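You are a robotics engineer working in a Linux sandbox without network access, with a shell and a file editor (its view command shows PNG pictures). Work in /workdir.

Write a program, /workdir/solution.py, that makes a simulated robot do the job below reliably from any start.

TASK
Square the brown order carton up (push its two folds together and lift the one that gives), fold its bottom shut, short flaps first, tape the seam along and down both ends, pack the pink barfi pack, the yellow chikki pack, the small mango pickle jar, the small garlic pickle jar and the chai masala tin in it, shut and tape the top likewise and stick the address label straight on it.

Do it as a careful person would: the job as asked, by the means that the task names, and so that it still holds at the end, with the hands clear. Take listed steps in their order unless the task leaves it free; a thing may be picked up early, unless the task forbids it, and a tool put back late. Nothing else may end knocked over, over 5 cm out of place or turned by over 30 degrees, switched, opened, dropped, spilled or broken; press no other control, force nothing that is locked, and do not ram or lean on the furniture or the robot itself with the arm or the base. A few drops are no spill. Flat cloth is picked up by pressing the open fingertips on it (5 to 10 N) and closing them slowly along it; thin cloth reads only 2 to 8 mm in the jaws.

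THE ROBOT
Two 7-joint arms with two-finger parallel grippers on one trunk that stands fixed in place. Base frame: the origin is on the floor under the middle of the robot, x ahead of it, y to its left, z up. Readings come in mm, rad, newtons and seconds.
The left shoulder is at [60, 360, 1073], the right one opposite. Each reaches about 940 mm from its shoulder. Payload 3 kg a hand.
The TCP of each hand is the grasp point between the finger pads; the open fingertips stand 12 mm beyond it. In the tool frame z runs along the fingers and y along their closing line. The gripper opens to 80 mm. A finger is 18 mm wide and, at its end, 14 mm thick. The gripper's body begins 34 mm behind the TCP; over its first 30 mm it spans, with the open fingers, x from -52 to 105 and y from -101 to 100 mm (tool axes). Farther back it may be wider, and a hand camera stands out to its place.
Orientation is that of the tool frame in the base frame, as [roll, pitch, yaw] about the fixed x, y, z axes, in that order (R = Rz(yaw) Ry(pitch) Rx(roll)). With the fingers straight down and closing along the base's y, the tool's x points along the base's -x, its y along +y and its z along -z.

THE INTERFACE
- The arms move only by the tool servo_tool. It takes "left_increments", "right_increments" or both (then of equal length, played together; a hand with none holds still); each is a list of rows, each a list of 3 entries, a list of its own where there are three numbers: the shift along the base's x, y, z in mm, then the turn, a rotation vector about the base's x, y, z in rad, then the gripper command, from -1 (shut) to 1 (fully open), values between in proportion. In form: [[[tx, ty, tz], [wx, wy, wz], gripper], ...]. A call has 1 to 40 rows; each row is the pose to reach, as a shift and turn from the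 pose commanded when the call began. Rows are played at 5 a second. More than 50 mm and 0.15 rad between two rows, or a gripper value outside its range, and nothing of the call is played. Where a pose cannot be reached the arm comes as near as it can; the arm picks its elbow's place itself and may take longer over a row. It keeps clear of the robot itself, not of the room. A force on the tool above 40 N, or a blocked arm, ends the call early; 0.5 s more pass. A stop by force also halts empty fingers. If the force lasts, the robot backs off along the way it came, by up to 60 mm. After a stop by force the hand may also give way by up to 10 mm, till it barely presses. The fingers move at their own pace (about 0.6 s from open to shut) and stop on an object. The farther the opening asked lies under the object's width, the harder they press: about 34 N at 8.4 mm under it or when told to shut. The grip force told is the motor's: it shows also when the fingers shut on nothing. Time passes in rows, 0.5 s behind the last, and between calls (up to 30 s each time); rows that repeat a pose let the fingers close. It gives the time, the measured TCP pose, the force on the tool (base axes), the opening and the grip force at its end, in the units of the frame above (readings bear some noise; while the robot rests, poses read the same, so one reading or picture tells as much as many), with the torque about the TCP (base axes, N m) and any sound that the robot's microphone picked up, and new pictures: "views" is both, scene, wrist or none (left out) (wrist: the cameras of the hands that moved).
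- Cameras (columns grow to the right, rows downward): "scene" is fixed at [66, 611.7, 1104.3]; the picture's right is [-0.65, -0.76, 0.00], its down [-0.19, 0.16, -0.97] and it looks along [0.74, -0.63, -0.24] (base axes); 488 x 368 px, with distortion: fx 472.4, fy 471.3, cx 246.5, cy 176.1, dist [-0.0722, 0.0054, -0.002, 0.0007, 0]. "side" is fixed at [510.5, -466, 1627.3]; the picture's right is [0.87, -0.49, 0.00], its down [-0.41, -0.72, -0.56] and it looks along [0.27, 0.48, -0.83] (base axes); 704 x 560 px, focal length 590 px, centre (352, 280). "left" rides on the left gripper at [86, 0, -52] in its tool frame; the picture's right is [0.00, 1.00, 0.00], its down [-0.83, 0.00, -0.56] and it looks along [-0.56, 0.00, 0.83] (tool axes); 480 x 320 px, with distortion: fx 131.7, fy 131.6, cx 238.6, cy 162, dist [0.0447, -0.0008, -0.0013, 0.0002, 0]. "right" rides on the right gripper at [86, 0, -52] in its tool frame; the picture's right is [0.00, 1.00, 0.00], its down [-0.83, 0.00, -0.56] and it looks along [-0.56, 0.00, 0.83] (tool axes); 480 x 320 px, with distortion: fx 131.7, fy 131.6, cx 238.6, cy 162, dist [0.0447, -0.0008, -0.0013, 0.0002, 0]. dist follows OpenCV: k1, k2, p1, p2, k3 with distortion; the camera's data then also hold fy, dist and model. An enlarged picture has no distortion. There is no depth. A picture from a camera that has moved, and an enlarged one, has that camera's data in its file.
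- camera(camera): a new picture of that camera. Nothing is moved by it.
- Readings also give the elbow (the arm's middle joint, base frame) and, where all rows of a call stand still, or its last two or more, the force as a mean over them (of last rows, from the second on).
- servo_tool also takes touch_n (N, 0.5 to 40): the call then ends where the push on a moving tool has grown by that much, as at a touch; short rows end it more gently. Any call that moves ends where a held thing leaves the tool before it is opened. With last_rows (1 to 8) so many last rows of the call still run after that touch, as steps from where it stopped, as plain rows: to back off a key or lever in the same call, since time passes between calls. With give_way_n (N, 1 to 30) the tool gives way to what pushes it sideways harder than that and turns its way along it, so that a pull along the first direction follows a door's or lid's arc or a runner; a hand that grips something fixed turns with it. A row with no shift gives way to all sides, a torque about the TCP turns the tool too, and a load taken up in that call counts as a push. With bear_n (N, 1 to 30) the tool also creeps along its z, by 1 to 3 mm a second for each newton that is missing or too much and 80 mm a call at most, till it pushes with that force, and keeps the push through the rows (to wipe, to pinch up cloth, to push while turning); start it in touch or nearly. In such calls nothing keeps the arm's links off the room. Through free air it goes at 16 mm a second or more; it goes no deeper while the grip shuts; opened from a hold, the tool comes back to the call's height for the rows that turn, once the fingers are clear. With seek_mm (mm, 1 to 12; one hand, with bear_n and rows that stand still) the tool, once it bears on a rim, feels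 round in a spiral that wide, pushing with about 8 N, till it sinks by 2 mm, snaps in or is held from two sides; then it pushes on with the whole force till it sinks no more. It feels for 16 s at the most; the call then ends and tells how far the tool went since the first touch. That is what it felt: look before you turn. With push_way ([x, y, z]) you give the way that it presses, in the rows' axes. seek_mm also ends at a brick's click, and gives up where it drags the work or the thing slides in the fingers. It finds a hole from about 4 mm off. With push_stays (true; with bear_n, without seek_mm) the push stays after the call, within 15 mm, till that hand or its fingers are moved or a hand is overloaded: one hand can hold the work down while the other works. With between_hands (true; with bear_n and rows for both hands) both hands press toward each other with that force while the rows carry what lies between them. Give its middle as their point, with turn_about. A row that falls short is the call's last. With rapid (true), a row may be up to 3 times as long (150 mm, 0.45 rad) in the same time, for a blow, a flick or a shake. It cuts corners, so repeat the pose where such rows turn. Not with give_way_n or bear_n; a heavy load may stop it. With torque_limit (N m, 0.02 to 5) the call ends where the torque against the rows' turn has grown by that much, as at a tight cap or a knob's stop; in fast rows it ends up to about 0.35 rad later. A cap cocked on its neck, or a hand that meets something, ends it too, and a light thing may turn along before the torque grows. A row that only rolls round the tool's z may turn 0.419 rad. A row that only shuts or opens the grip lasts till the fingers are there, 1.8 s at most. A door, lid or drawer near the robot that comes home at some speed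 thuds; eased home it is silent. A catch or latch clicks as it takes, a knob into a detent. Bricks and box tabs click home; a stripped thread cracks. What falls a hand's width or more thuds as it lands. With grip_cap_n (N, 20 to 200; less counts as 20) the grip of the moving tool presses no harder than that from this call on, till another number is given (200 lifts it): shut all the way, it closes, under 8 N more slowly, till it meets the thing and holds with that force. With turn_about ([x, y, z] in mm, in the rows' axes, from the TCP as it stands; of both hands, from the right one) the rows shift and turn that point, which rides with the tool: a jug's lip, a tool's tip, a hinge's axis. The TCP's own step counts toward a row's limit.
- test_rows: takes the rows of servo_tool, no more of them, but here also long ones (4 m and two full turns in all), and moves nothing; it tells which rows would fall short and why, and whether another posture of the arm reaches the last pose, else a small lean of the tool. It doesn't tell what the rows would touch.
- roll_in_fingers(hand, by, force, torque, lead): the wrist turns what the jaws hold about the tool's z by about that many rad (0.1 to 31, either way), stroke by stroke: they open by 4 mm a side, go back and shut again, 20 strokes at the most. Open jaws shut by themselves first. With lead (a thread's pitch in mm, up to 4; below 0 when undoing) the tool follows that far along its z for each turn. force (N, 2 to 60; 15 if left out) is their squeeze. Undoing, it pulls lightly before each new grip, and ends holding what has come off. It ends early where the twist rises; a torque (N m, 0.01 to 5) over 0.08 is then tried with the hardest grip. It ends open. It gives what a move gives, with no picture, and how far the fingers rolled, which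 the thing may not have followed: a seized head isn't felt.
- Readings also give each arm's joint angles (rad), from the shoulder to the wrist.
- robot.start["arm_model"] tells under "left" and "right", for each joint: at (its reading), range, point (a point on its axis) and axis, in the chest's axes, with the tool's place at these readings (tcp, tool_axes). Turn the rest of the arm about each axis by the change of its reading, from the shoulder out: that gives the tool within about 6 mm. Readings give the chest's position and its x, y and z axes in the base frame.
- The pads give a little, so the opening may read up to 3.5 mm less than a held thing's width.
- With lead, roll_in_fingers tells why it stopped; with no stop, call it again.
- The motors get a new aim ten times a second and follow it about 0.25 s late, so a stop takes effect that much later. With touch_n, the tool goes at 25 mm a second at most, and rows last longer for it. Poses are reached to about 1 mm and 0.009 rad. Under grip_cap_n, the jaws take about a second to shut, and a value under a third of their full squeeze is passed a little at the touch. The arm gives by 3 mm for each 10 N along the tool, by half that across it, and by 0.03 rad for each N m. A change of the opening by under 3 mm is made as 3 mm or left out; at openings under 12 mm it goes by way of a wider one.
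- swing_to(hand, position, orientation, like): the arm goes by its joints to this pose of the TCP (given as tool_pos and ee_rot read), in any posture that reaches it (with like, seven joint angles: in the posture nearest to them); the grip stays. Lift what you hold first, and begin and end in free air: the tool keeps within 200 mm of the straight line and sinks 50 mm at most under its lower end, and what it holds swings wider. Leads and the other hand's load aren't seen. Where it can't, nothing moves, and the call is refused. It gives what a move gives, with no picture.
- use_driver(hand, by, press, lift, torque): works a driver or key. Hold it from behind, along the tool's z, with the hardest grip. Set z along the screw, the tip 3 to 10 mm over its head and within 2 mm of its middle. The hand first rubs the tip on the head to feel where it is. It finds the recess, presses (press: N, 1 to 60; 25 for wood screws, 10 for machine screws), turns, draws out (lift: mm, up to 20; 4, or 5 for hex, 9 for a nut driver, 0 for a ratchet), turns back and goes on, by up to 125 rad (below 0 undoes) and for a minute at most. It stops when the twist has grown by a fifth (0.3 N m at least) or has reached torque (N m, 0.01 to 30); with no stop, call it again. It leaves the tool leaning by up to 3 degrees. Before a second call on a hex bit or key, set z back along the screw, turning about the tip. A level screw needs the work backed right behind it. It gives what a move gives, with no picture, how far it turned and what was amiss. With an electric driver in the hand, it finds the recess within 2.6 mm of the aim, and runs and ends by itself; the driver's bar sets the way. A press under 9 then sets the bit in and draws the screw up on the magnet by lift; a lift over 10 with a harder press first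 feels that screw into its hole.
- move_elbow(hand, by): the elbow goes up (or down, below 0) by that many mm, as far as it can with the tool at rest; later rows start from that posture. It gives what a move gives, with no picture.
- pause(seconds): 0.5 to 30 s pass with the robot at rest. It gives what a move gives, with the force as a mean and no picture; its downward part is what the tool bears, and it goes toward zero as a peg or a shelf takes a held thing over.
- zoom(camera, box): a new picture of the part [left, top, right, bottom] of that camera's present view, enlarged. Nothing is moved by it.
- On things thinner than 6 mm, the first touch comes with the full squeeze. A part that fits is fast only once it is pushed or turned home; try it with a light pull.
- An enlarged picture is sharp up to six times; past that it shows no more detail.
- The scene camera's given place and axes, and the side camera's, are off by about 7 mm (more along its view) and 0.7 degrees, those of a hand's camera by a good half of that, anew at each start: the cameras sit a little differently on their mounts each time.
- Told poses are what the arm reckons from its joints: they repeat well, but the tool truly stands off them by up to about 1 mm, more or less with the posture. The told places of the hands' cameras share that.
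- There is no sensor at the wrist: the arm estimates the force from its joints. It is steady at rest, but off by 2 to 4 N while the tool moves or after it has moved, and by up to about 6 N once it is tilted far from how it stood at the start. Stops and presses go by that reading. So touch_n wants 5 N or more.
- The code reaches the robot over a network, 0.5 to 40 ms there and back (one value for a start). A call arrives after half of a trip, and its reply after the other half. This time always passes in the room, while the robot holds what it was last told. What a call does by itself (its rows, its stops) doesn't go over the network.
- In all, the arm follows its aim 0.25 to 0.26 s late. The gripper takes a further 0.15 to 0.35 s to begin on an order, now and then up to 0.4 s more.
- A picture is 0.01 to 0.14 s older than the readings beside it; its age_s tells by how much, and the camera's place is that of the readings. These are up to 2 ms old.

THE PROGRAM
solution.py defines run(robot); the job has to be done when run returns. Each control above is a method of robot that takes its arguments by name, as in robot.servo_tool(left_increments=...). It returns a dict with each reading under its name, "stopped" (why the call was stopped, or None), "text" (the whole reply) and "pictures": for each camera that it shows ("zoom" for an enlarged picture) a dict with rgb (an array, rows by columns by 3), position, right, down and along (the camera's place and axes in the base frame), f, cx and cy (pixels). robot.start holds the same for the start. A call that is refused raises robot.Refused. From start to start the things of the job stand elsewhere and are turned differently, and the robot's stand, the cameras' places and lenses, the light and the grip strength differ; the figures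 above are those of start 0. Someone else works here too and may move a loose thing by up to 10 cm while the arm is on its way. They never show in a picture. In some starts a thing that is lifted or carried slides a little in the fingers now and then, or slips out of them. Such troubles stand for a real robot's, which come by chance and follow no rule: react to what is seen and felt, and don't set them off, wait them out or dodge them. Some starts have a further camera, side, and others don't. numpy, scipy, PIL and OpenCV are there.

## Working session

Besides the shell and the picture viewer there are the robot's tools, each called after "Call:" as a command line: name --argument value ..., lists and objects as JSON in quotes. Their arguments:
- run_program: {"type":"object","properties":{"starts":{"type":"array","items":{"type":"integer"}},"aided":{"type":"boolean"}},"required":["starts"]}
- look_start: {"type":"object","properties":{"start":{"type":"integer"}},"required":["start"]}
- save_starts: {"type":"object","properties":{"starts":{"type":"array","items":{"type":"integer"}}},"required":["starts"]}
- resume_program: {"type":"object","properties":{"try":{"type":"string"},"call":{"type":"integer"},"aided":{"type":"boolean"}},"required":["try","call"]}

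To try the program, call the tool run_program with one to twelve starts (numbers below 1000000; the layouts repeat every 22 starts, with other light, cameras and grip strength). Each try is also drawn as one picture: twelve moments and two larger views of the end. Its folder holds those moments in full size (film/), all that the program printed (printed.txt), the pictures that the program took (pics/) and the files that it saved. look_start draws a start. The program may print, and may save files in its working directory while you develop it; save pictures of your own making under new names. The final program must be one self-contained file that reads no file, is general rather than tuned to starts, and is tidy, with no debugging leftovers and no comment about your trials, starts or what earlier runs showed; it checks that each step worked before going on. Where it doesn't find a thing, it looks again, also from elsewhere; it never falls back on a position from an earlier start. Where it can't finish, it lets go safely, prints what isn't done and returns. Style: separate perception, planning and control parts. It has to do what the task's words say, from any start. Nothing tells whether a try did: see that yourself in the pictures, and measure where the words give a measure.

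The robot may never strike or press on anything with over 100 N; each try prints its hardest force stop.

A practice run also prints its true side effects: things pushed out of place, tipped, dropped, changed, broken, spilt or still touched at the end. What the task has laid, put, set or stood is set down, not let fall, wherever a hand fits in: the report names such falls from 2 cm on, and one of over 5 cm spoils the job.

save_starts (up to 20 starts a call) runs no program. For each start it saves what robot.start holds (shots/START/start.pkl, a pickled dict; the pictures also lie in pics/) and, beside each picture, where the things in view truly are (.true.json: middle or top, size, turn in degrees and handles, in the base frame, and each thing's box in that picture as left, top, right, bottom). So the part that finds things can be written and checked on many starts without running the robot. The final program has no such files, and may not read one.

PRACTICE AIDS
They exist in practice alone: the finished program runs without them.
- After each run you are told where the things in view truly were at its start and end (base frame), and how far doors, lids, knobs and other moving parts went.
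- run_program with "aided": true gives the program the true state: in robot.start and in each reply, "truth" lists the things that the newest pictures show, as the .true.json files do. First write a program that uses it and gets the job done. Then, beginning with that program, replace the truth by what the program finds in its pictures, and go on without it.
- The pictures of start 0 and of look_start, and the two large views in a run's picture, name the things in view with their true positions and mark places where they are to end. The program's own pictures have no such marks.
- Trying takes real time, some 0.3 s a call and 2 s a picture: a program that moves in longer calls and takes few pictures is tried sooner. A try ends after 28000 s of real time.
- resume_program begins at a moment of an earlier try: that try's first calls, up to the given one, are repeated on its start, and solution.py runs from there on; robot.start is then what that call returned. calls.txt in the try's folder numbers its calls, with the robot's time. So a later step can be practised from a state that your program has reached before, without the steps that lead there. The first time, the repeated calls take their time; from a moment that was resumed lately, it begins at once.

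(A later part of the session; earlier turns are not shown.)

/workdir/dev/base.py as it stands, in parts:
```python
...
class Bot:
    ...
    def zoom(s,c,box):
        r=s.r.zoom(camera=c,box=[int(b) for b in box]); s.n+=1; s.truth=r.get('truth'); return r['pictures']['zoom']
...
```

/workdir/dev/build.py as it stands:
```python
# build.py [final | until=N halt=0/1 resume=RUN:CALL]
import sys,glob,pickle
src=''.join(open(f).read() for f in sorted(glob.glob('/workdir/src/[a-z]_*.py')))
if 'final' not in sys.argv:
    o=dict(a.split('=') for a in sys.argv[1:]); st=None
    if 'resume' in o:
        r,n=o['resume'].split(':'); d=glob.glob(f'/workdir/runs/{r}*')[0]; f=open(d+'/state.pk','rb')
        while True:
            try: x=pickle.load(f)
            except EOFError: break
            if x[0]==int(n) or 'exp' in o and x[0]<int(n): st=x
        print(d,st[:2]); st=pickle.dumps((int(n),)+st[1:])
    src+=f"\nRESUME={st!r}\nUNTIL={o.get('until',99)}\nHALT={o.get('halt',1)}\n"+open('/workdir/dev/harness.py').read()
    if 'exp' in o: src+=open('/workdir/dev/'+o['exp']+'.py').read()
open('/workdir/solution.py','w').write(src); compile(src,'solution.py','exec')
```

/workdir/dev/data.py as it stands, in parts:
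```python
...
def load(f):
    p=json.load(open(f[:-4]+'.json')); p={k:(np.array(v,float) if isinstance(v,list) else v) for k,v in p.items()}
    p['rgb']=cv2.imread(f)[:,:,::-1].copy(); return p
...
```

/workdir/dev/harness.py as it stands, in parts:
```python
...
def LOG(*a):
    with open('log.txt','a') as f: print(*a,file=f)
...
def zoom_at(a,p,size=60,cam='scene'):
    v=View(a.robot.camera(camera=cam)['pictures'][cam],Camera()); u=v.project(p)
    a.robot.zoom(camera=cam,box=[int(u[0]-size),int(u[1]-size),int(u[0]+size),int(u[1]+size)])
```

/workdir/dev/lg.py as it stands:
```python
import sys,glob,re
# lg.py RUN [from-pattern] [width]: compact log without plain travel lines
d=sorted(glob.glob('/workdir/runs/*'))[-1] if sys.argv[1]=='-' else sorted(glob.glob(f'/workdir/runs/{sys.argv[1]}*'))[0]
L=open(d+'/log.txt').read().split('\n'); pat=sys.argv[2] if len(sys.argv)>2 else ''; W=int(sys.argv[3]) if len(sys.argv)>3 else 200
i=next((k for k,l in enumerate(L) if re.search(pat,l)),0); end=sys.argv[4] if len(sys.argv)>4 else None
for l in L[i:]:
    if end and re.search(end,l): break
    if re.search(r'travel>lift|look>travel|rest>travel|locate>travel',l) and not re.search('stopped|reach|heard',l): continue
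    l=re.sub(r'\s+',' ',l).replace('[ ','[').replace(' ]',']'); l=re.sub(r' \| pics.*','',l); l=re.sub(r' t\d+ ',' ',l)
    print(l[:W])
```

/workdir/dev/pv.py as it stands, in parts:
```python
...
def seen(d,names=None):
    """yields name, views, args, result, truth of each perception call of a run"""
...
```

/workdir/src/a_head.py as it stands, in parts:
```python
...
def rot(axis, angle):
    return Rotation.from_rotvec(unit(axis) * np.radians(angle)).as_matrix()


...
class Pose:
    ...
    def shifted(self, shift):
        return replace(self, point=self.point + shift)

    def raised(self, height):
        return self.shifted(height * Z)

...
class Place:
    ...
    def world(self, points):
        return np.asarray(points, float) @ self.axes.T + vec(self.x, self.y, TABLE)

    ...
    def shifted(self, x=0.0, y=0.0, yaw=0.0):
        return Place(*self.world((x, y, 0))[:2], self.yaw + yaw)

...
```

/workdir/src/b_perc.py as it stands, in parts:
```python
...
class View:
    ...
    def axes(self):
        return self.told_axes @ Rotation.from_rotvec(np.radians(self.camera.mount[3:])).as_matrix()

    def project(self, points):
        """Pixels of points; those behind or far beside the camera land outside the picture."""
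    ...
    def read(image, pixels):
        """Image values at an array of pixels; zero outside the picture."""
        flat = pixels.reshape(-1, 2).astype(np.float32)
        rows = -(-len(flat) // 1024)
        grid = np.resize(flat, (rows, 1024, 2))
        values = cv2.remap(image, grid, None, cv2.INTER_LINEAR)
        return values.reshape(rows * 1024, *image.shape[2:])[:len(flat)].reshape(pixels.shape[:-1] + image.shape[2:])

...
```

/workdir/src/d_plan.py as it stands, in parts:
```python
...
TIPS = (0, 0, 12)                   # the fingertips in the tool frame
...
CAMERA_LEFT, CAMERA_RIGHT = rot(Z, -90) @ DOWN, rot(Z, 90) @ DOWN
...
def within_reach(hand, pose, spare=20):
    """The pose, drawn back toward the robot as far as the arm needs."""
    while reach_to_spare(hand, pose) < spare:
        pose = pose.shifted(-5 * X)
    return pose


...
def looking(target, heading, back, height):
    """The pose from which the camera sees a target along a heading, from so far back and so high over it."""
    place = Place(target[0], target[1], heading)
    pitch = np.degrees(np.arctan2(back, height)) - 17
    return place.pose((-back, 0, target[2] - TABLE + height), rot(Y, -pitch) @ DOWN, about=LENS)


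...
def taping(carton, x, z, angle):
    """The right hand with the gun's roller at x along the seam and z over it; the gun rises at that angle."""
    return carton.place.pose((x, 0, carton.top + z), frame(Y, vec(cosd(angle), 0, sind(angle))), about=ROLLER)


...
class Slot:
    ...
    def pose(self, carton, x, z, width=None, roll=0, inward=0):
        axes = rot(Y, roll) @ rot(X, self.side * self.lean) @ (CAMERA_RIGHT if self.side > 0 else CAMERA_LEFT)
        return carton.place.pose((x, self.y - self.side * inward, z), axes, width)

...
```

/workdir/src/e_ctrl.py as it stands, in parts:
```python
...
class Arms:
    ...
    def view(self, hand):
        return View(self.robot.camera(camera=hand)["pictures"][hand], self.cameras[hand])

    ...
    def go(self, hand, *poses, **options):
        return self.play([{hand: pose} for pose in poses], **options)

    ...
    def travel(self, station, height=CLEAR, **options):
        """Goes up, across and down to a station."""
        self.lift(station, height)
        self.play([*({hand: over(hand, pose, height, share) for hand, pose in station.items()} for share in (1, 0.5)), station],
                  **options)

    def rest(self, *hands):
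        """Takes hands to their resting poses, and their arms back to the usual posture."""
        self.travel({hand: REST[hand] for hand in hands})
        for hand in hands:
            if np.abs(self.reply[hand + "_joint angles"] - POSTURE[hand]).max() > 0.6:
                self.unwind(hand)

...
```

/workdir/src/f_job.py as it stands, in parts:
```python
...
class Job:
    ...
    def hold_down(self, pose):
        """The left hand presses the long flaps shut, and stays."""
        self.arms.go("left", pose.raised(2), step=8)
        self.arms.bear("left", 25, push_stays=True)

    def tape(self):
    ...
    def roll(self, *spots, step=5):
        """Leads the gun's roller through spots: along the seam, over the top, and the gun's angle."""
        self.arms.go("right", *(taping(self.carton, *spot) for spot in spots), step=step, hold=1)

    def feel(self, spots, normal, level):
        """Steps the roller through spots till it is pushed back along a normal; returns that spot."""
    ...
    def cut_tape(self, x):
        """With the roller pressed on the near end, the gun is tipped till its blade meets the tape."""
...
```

Call:
resume_program --try "080_start3" --call 477 --aided true

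```text
start 3: the program ran to its end; ended at 1165 s after 14 calls; force stops 0; side effects: none; picture: runs/081_start3/film.png
truly, at the start (base frame, mm): brown order carton middle [736.0, 10.0, 742.0], turned -104.0 degrees; pink barfi pack middle [796.0, 378.0, 758.0], turned 12.0 degrees; brown order carton inside top [693.0, 21.0, 828.0], turned -104.0 degrees; yellow chikki pack middle [874.0, 189.0, 755.0], turned -6.0 degrees; small mango pickle jar middle [633.0, 222.0, 761.0], turned -82.0 degrees; small garlic pickle jar middle [653.0, 340.0, 761.0], turned -106.0 degrees; chai masala tin middle [745.0, 268.0, 761.0], turned -88.0 degrees; address label middle [888.0, -275.0, 815.0], turned -95.0 degrees; brown order carton back wall middle [695.0, -155.0, 752.0], turned to 178.0 degrees (shut 90.0, open 0.0); brown order carton back bottom flap middle [604.0, -132.0, 752.0], turned to 0.0 degrees (shut 90.0, open 0.0); brown order carton right wall middle [686.0, -189.0, 745.0], turned to 2.0 degrees (shut 90.0, open 0.0); brown order carton right bottom flap middle [599.0, -167.0, 745.0], turned to -0.0 degrees (shut 90.0, open 0.0); brown order carton back top flap middle [786.0, -178.0, 752.0], turned to 0.0 degrees (shut 90.0, open 0.0); brown order carton right top flap middle [774.0, -211.0, 745.0], turned to -0.0 degrees (shut 90.0, open 0.0); brown order carton front bottom flap middle [645.0, 32.0, 742.0], turned to 0.0 degrees (shut 90.0, open 0.0); brown order carton left wall middle [745.0, 44.0, 749.0], turned to 2.0 degrees (shut 90.0, open 0.0)
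truly, at the end (base frame, mm): brown order carton middle [617.0, -131.0, 792.0], turned 154.0 degrees; pink barfi pack middle [748.0, -65.0, 765.0], turned -116.0 degrees; brown order carton inside top [655.0, -53.0, 748.0], turned 154.0 degrees; yellow chikki pack middle [669.0, -26.0, 758.0], turned -116.0 degrees; small mango pickle jar middle [635.0, -96.0, 765.0], turned 162.0 degrees; small garlic pickle jar middle [586.0, 12.0, 769.0], turned 140.0 degrees; chai masala tin middle [562.0, -40.0, 768.0], turned -23.0 degrees; address label middle [649.0, -99.0, 845.0], turned -116.0 degrees; brown order carton left top flap middle [726.0, -88.0, 839.0], turned to 89.9 degrees (shut 90.0, open 0.0); brown order carton left wall middle [765.0, -107.0, 792.0], turned to 89.8 degrees (shut 90.0, open 0.0); brown order carton front top flap middle [636.0, -92.0, 843.0], turned to 90.1 degrees (shut 90.0, open 0.0); brown order carton back top flap middle [674.0, -14.0, 843.0], turned to 90.1 degrees (shut 90.0, open 0.0); brown order carton left bottom flap middle [726.0, -88.0, 745.0], turned to 89.7 degrees (shut 90.0, open 0.0); brown order carton back wall middle [694.0, 25.0, 792.0], turned to 90.2 degrees (shut 90.0, open 0.0); brown order carton right top flap middle [585.0, -18.0, 839.0], turned to 89.9 degrees (shut 90.0, open 0.0); brown order carton front bottom flap middle [636.0, -92.0, 742.0], turned to 90.0 degrees (shut 90.0, open 0.0)
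truly, parts that move: brown order carton back wall turns from 90 (shut) to 0 (open) degrees: 178 at the start, 47.5 to 178 on the way, 90.2 at the end; brown order carton back bottom flap turns from 90 (shut) to 0 (open) degrees: 0 at the start, -0.3 to 90.3 on the way, 90 at the end; brown order carton right wall turns from 90 (shut) to 0 (open) degrees: 2 at the start, 2 to 132.5 on the way, 89.8 at the end; brown order carton right bottom flap turns from 90 (shut) to 0 (open) degrees: -0 at the start, -0 to 115.6 on the way, 89.7 at the end; brown order carton back top flap turns from 90 (shut) to 0 (open) degrees: 0 at the start, -0.3 to 90.3 on the way, 90.1 at the end; brown order carton right top flap turns from 90 (shut) to 0 (open) degrees: -0 at the start, -0.6 to 114.4 on the way, 89.9 at the end; brown order carton front bottom flap turns from 90 (shut) to 0 (open) degrees: 0 at the start, -0.3 to 90.3 on the way, 90 at the end; brown order carton left wall turns from 90 (shut) to 0 (open) degrees: 2 at the start, 2 to 132.5 on the way, 89.8 at the end
```

```bash
cd /workdir; ls runs/081_start3/pics; cat dev/mont.py; cd dev; python3 mont.py 081 2 700 zoom
```

```text
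531_scene.json
531_scene.png
532_zoom.json
532_zoom.png
534_right.json
534_right.png
535_zoom.json
535_zoom.png
538_right.json
538_right.png
539_zoom.json
539_zoom.png
542_right.json
542_right.png
543_zoom.json
543_zoom.png
import sys,glob,cv2,numpy as np
# usage: mont.py run cols width pattern/indices
run=sorted(glob.glob('/workdir/runs/*'))[-1] if sys.argv[1]=='-' else glob.glob(f'/workdir/runs/{sys.argv[1]}*')[0]
cols=int(sys.argv[2]); W=int(sys.argv[3])
fs=sorted(f for f in glob.glob(run+'/pics/*.png') if not f.split('/')[-1].startswith('000'))
if len(sys.argv)>4:
    a=sys.argv[4]
    if a.startswith('film'): 
        fs=sorted(glob.glob(run+'/film/*.*g')); 
        if len(sys.argv)>5: fs=[fs[int(i)] for i in sys.argv[5].split(',')]
    elif ':' in a: fs=eval(f'fs[{a}]')
    elif a[0].isalpha(): fs=[f for f in fs if a in f.split('/')[-1]]
    else: fs=[fs[int(i)] for i in a.split(',')]
ims=[]
for f in fs:
    im=cv2.imread(f); im=cv2.resize(im,(W,int(W*im.shape[0]/im.shape[1])),interpolation=cv2.INTER_AREA if W<im.shape[1] else cv2.INTER_CUBIC)
    cv2.putText(im,f.split('/')[-1][:-4],(3,14),0,.5,(0,255,255),1); ims.append(im)
rows=[]
for i in range(0,len(ims),cols):
    r=ims[i:i+cols]; H=max(x.shape[0] for x in r)
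    r=[np.pad(x,((0,H-x.shape[0]),(0,0),(0,0))) for x in r]+[np.zeros((H,W,3),np.uint8)]*(cols-len(r))
    rows.append(np.hstack(r))
cv2.imwrite('/tmp/a.png',np.vstack(rows)); print(run,len(fs))
/workdir/runs/081_start3 4
```

View /tmp/a.png

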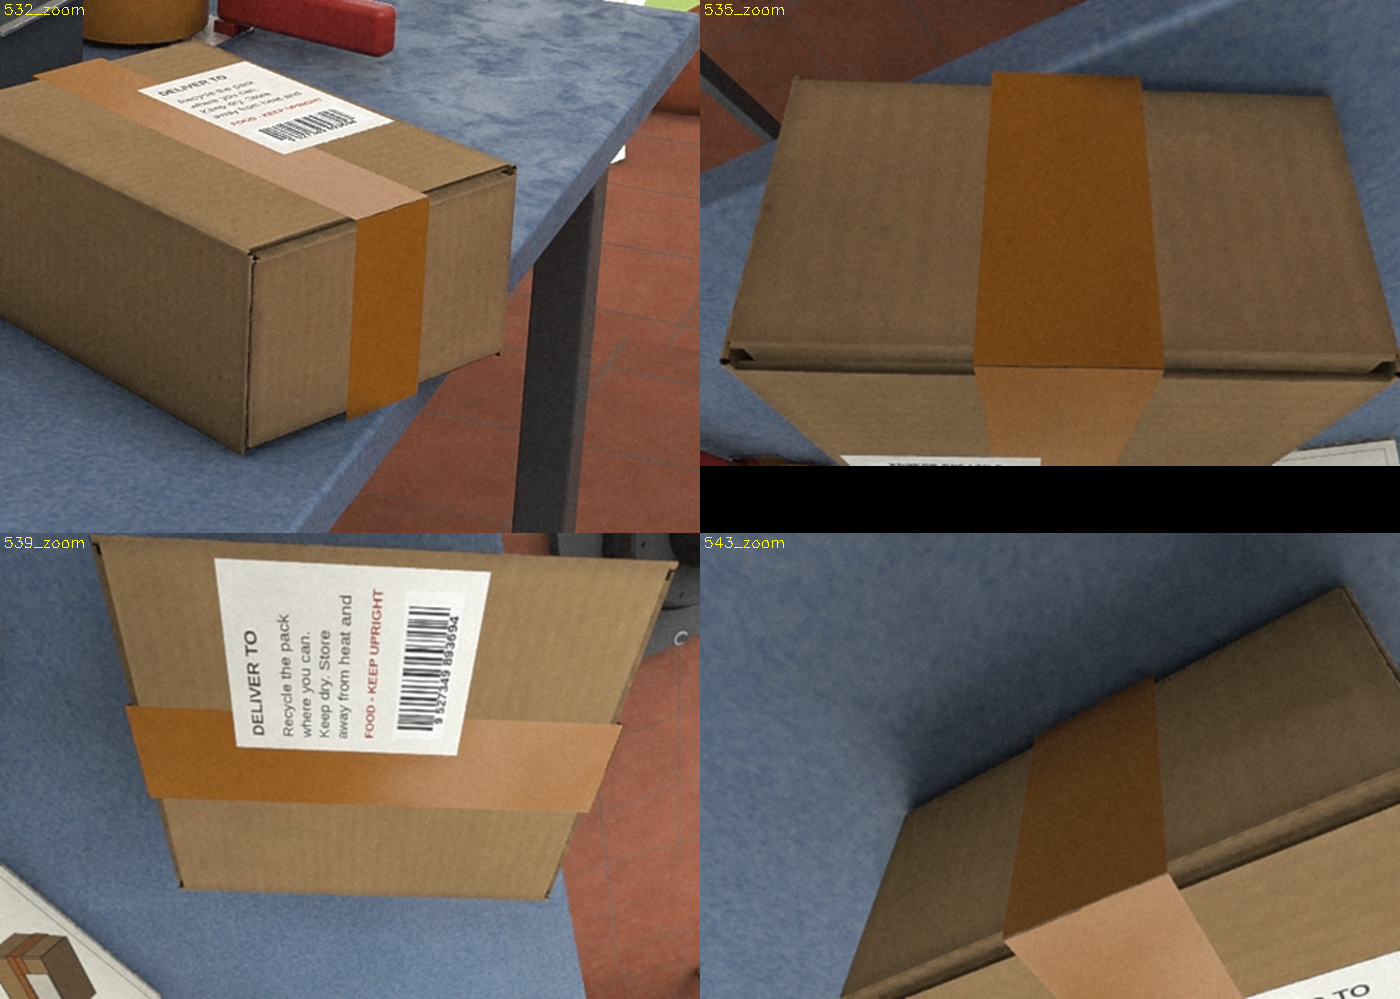

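```bash
cd /workdir/dev; python3 - <<'E'
import pickle
f=open('/workdir/runs/081_start3/log.txt').read(); print(f[-600:])
f=open('/workdir/runs/080_start3/seen.pk','rb'); names=set()
while True:
    try: x=pickle.load(f)
    except EOFError: break
    names|=set(x[4])
print(sorted(names))
E
python3 lg.py 080_start3 "== 16" 170 "== 17" | grep -v "find_\|plan_" | cut -c1-170 | sed -n 14,60p
cat > x6.py <<'E'
def experiment(j):
    a=j.arms; c=j.carton
    def hz(hand,p,size):
        v=a.view(hand); u=v.project(p)
        a.robot.zoom(camera=hand,box=[int(u[0]-size),int(u[1]-size*.8),int(u[0]+size),int(u[1]+size*.8)])
    a.rest('left','right')
    zoom_at(a,c.place.world((-124,0,55)),50)
    p=c.place.world((124,0,55))
    a.travel({'right':within_reach('right',looking(p,c.place.yaw+150,110,170))},hold=2); hz('right',p,60)
    def far():
        arms, carton = j.arms, j.carton
        arms.go("right", taping(carton, 150, 60, 85).shifted(-150 * carton.place.axes[:, 1]), step=30)
        arms.go("right", taping(carton, 150, 40, 85), taping(carton, 146, -52, 70), step=25)
        x = j.feel([(x, -52, 70) for x in range(141, 105, -3)], X, 2.2)[0] - 6
        for z in range(-52,-9,4):
            LOG('z',z); j.roll((x, z, 70))
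        j.roll((x + 3, -4, 70), (133, 4, 72), (131, 12, 75), (123, 15, 80), (116, 20, 85))
    j.tape_far_end=far
    def near():
        arms, carton = j.arms, j.carton
        pressing = carton.place.pose((30, 60, carton.top + 4), rot(X, -25) @ CAMERA_LEFT, 80, TIPS)
        arms.go("left", pressing.shifted(carton.place.axes @ (0, 140, 85)), pressing.raised(35), step=25)
        j.hold_down(pressing)
        j.roll((-122, 8, 130), (-131, 7, 140), (-137, 0, 155), (-141, -12, 168))
        x = j.feel([(x, -12, 168) for x in (-139, *np.arange(-135, -105, 1.5))], -X, 2.5)[0]
        for z in range(-12,-55,-4):
            LOG('z',z); j.roll((x + 2, z, 168))
        j.cut_tape(x)
        j.roll((-165, -54, 140), (-175, -40, 145), step=10)
    j.tape_near_end=near
    j.tape()
    zoom_at(a,c.place.world((-124,0,55)),50)
E
python3 build.py resume=080_start3:378 exp=x6
```

```text
#478 t1151 rest>travel l[ 520.1  300.7 1080.1] F[-0.1  1.2 -0.2] w79.6 r[ 519.8 -380.1 1079.4] F[-0.1 -1.1  0. ] w80.0 
#481 t1156 experiment>travel r[526.4   5.5 907.2] F[1.5 0.  0.2] w80.0 
#484 t1157 travel>lift r[ 526.9    5.1 1059.9] F[ 2.7  0.3 -1. ] w80.0 
#485 t1161 experiment>travel r[676.8 -33.7 994.3] F[ 0.3 -0.8  0.1] w80.0 
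#488 t1162 travel>lift r[ 677.   -34.4 1059.6] F[ 0.  -0.8  0.4] w80.0 
#489 t1165 experiment>travel r[ 762.3 -118.9  938.2] F[ 0.2 -1.7  0.3] w80.0 
== end #491 t1165

['address label', 'brown order carton', 'brown order carton back bottom flap', 'brown order carton back top flap', 'brown order carton back wall', 'brown order carton front bottom flap', 'brown order carton front top flap', 'brown order carton inside', 'brown order carton left bottom flap', 'brown order carton left top flap', 'brown order carton left wall', 'brown order carton right bottom flap', 'brown order carton right top flap', 'brown order carton right wall', 'chai masala tin', 'label feeder', 'leaflet', 'pink barfi pack', 'red tape gun', 'small garlic pickle jar', 'small mango pickle jar', 'yellow chikki pack']
#401 tape_far_end>feel r[870.9 -146.8 941.7] F[2.7 -4.2 -3.2] w21.8 M[-0.11, -0.29, 0.84] 
#402 tape_far_end>feel r[868.5 -145.6 942.7] F[5.3 -5. -2.7] w21.8 M[-0.32, -0.54, 1.01] 
#403 tape_far_end>roll r[864.1 -145.1 983.8] F[8.6 -6.8 -3.5] w21.8 M[-0.44, -1.09, 1.17] heard: rip, snap, rip, snap, rip, rip
#404 tape_far_end>roll r[813.2 -120.6 1031.8] F[2.9 -4.6 -3.4] w21.8 M[-0.09, -0.21, 1.08] 
#405 tape_seam>feel r[813.6 -120.7 1028.7] F[2.6 -3.2 -3.2] w21.8 M[-0.06, -0.15, 0.94] 
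#406 tape_seam>feel r[813.1 -121.1 1024.1] F[2.8 -4.4 -2.] w21.8 M[-0.18, -0.05, 1.07] 
#407 tape_seam>feel r[812.6 -121.1 1023.2] F[4.7 -3.6 -2.1] w21.8 M[-0.18, -0.05, 1.18] 
#408 tape_seam>feel r[813.1 -120.3 1022.5] F[4.7 -3.5 0.6] w21.8 M[-0.24, 0.03, 1.13] 
#409 tape_seam>feel r[813.3 -121.1 1022.] F[5. -3.5 4.1] w21.8 M[-0.05, 0.12, 1.12] heard: rip
#410 tape_seam>feel r[813.1 -121. 1021.8] F[5.2 -3.9 6.2] w21.8 M[-0.09, 0.18, 1.13] 
#411 tape_seam>roll r[739.5 -87.3 1021.9] F[4.6 -4.6 6.5] w21.8 M[0.12, 0.18, 1.13] heard: rip, rip
#412 tape_seam>release_seam l[672.4 158.8 938.1] F[-0.2 0.2 -0.7] w79.6 
#413 release_seam>lift l[672.4 158.7 937.9] F[-0.2 0.4 -0.8] w79.6 
#414 tape_seam>roll r[509.8 17. 1017.4] F[5.5 -3.9 9.5] w21.8 M[-0.62, -0.81, 1.2] heard: rip, rip, rip, rip
#415 tape>tape_near_end l[717.9 -8.1 896.5] F[-0.6 -0.3 -0.4] w79.6 
#416 tape_near_end>hold_down l[717.8 -8.4 864.6] F[0.9 0.5 -0.7] w79.6 
#417 hold_down>bear l[717.9 -8.2 859.3] F[-8.9 4.3 24.2] w80.0 
#418 tape_near_end>roll r[390.9 69.7 902.1] F[2.7 -3.7 -2.7] w21.8 M[-0.1, 0.12, 1.05] 
#419 tape_near_end>feel r[392.3 68.4 902.] F[1.5 -2.8 -2.5] w21.8 M[-0.1, 0.14, 0.96] 
#420 tape_near_end>feel r[396.1 67.4 902.1] F[2.3 -3.8 -2.4] w21.8 M[-0.06, 0.08, 0.94] 
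#421 tape_near_end>feel r[397.2 66.6 901.7] F[1.1 -3.1 -3.] w21.8 M[-0.02, 0.06, 0.94] 
#422 tape_near_end>feel r[398. 66.7 902.1] F[-0.4 -2.6 -2.6] w21.8 M[-0.05, 0.15, 0.9] 
#423 tape_near_end>feel r[398.5 66.6 901.6] F[-1.5 -1.7 -3.1] w21.8 M[0.08, 0.24, 0.86] heard: rip
#424 tape_near_end>roll r[399.5 65.9 859.7] F[-4.7 -0.8 -1.] w21.8 M[-0.04, 0.38, 0.75] heard: rip, snap, rip
#425 cut_tape>roll r[449.5 43.5 924.1] F[-1. -1.5 -2.3] w22.4 M[0.22, 0.53, 0.88] 
#426 cut_tape>roll r[462.8 37.3 934.3] F[0. -1.4 -2.1] w22.4 M[0.14, 0.6, 0.92] 
#427 cut_tape>roll r[466.7 35.4 937.9] F[-1.4 -1. -1.3] w22.4 M[0.13, 0.56, 0.87] heard: snap
#428 tape_near_end>roll r[395.5 67.8 930.3] F[3.9 -2.7 -2.8] w22.4 M[0.04, 0.19, 0.98] 
#429 tape>release_seam l[800. 173.4 939.2] F[-0.3 -0.5 -1.] w79.6 
#430 release_seam>lift l[800. 173.5 939.3] F[-0.2 -0.1 -1.] w79.6 
#431 g>tape r[497.2 22.4 1097.3] F[3.7 -2.5 -2.6] w22.4 M[-0.05, 0.03, 0.94] 
#432 tape>put_back r[650.2 -400.6 1099.8] F[-1. -0.3 -5.7] w21.8 M[0.05, 0.21, 0.0] 
#433 put_back>set_down r[818.6 -480. 788.7] F[-0.7 -0.6 -4.3] w21.8 M[-0.02, 0.24, 0.12] 
#434 set_down>release r[819.7 -480.1 769.] F[0.5 -1.8 -0.5] w21.8 M[-0.17, -0.33, -0.12] 
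#435 release>grip r[819.6 -479.9 768.8] F[-0.9 -0.8 0.6] w52.0 g0.0 
#436 put_back>set_down r[818.6 -480.3 837.] F[-1. -0.3 -0.6] w52.0 
/workdir/runs/080_start3 (378, 16)
```

Call:
resume_program --try "080_start3" --call 378 --aided true

```text
start 3: the program ran to its end; ended at 1089 s after 87 calls; force stops 0; side effects: none; picture: runs/082_start3/film.png
truly, at the start (base frame, mm): brown order carton middle [736.0, 10.0, 742.0], turned -104.0 degrees; pink barfi pack middle [796.0, 378.0, 758.0], turned 12.0 degrees; brown order carton inside top [693.0, 21.0, 828.0], turned -104.0 degrees; yellow chikki pack middle [874.0, 189.0, 755.0], turned -6.0 degrees; small mango pickle jar middle [633.0, 222.0, 761.0], turned -82.0 degrees; small garlic pickle jar middle [653.0, 340.0, 761.0], turned -106.0 degrees; chai masala tin middle [745.0, 268.0, 761.0], turned -88.0 degrees; address label middle [888.0, -275.0, 815.0], turned -95.0 degrees; brown order carton back wall middle [695.0, -155.0, 752.0], turned to 178.0 degrees (shut 90.0, open 0.0); brown order carton back bottom flap middle [604.0, -132.0, 752.0], turned to 0.0 degrees (shut 90.0, open 0.0); brown order carton right wall middle [686.0, -189.0, 745.0], turned to 2.0 degrees (shut 90.0, open 0.0); brown order carton right bottom flap middle [599.0, -167.0, 745.0], turned to -0.0 degrees (shut 90.0, open 0.0); brown order carton back top flap middle [786.0, -178.0, 752.0], turned to 0.0 degrees (shut 90.0, open 0.0); brown order carton right top flap middle [774.0, -211.0, 745.0], turned to -0.0 degrees (shut 90.0, open 0.0); brown order carton front bottom flap middle [645.0, 32.0, 742.0], turned to 0.0 degrees (shut 90.0, open 0.0); brown order carton left wall middle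 [745.0, 44.0, 749.0], turned to 2.0 degrees (shut 90.0, open 0.0)
truly, at the end (base frame, mm): brown order carton middle [631.0, -136.0, 792.0], turned 156.0 degrees; pink barfi pack middle [758.0, -65.0, 765.0], turned -114.0 degrees; brown order carton inside top [666.0, -57.0, 748.0], turned 156.0 degrees; yellow chikki pack middle [678.0, -30.0, 758.0], turned -114.0 degrees; small mango pickle jar middle [646.0, -101.0, 765.0], turned 164.0 degrees; small garlic pickle jar middle [594.0, 5.0, 769.0], turned 143.0 degrees; chai masala tin middle [571.0, -47.0, 768.0], turned -21.0 degrees; address label middle [888.0, -275.0, 815.0], turned -95.0 degrees; brown order carton front top flap middle [648.0, -97.0, 843.0], turned to 90.2 degrees (shut 90.0, open 0.0); brown order carton back top flap middle [683.0, -17.0, 843.0], turned to 90.3 degrees (shut 90.0, open 0.0); brown order carton right top flap middle [594.0, -25.0, 839.0], turned to 90.0 degrees (shut 90.0, open 0.0); brown order carton left top flap middle [738.0, -89.0, 839.0], turned to 90.0 degrees (shut 90.0, open 0.0); brown order carton back wall middle [701.0, 23.0, 792.0], turned to 90.2 degrees (shut 90.0, open 0.0); brown order carton right wall middle [554.0, -7.0, 792.0], turned to 89.8 degrees (shut 90.0, open 0.0); brown order carton left wall middle [777.0, -106.0, 792.0], turned to 89.8 degrees (shut 90.0, open 0.0); brown order carton right bottom flap middle [594.0, -25.0, 745.0], turned to 89.8 degrees (shut 90.0, open 0.0)
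truly, parts that move: brown order carton back wall turns from 90 (shut) to 0 (open) degrees: 178 at the start, 47.5 to 178 on the way, 90.2 at the end; brown order carton back bottom flap turns from 90 (shut) to 0 (open) degrees: 0 at the start, -0.3 to 90.3 on the way, 90 at the end; brown order carton right wall turns from 90 (shut) to 0 (open) degrees: 2 at the start, 2 to 132.5 on the way, 89.8 at the end; brown order carton right bottom flap turns from 90 (shut) to 0 (open) degrees: -0 at the start, -0 to 115.6 on the way, 89.8 at the end; brown order carton back top flap turns from 90 (shut) to 0 (open) degrees: 0 at the start, -0.3 to 90.3 on the way, 90.3 at the end; brown order carton right top flap turns from 90 (shut) to 0 (open) degrees: -0 at the start, -0.6 to 114.4 on the way, 90 at the end; brown order carton front bottom flap turns from 90 (shut) to 0 (open) degrees: 0 at the start, -0.3 to 90.3 on the way, 90 at the end; brown order carton left wall turns from 90 (shut) to 0 (open) degrees: 2 at the start, 2 to 132.5 on the way, 89.8 at the end
```

```bash
cd /workdir/dev; grep -A1 "^z" ../runs/082_start3/log.txt | grep -v "^--" | paste - - | sed 's/  */ /g' | cut -c1-170; grep heard ../runs/082_start3/log.txt | wc -l; python3 mont.py 082 3 500 zoom
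```

```text
z -52	#410 t991 far>roll r[ 864.4 -144.6 942.4] F[10.2 -5. -2.2] w21.8 M[-0.46, -1.16, 1.04] heard: rip, snap, rip
z -48	#411 t992 far>roll r[ 864.7 -144.5 945.5] F[10.1 -7.3 -3.2] w22.0 M[-0.49, -1.02, 1.17] heard: snap, rip
z -44	#412 t993 far>roll r[ 864.4 -144.9 950.5] F[ 8. -6.4 -1.8] w22.0 M[-0.49, -0.99, 1.01] 
z -40	#413 t994 far>roll r[ 864.8 -144.7 954.1] F[ 8.8 -6.1 -4.5] w22.0 M[-0.21, -1.06, 1.16] 
z -36	#414 t995 far>roll r[ 864.7 -144.7 957.9] F[ 9.4 -4.7 -2.6] w22.0 M[-0.53, -1.02, 1.13] heard: rip
z -32	#415 t996 far>roll r[ 864.7 -144.6 961.9] F[ 7.7 -5.3 -2.9] w22.0 M[-0.56, -0.97, 1.05] 
z -28	#416 t997 far>roll r[ 864.6 -144.6 965.9] F[ 7.1 -5.6 -1.6] w22.0 M[-0.67, -0.98, 1.06] 
z -24	#417 t998 far>roll r[ 864.8 -144.7 969.9] F[ 7.7 -5.6 -2.8] w22.0 M[-0.56, -1.03, 1.11] 
z -20	#418 t999 far>roll r[ 864.7 -144.6 973.7] F[ 8.8 -5.9 -3.2] w22.0 M[-0.5, -1.08, 1.14] 
z -16	#419 t1000 far>roll r[ 864.6 -144.7 977.5] F[ 8.7 -4.9 -2.4] w22.0 M[-0.64, -1.08, 1.05] heard: rip
z -12	#420 t1000 far>roll r[ 864.7 -144.5 981.5] F[ 8.1 -7.1 -3. ] w22.0 M[-0.41, -0.98, 1.1] 
z -12	#439 t1047 near>roll r[398.5 66.5 901.7] F[-2.6 0. -1.9] w21.8 M[0.12, 0.39, 0.79] 
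z -16	#440 t1048 near>roll r[398.7 66.4 897.8] F[-3.5 0.4 -2.5] w21.8 M[0.2, 0.49, 0.86] 
z -20	#441 t1049 near>roll r[398.8 66.8 894.1] F[-0.5 -0.5 -1.7] w21.8 M[0.07, 0.42, 1.12] 
z -24	#442 t1050 near>roll r[398.8 66.6 889.8] F[-1.9 -1.4 -2.5] w21.8 M[0.14, 0.33, 1.0] heard: rip
z -28	#443 t1050 near>roll r[398.9 66.8 885.8] F[-2.7 -1.5 -1.1] w21.8 M[0.01, 0.44, 0.95] 
z -32	#444 t1051 near>roll r[398.8 66.7 881.4] F[-2.1 -1.9 -2.2] w21.8 M[0.07, 0.32, 1.05] 
z -36	#445 t1052 near>roll r[399.1 66.9 878.1] F[-1.5 -1.8 -2.6] w21.8 M[0.16, 0.36, 1.06] 
z -40	#446 t1053 near>roll r[399.1 67.1 873.9] F[-1.7 -0.7 -1.2] w21.8 M[0.13, 0.31, 1.01] heard: rip
z -44	#447 t1054 near>roll r[399.2 67.1 870.1] F[-1.6 -0.7 -1.1] w21.8 M[0.03, 0.3, 1.0] 
z -48	#448 t1055 near>roll r[399.1 66.6 865.8] F[-3. -0.7 -2.9] w21.8 M[0.27, 0.33, 0.93] 
z -52	#449 t1056 near>roll r[399.2 66.6 861.6] F[-1.2 -2.9 -1.4] w21.8 M[0.07, 0.28, 1.06] 
12
/workdir/runs/082_start3 3
```

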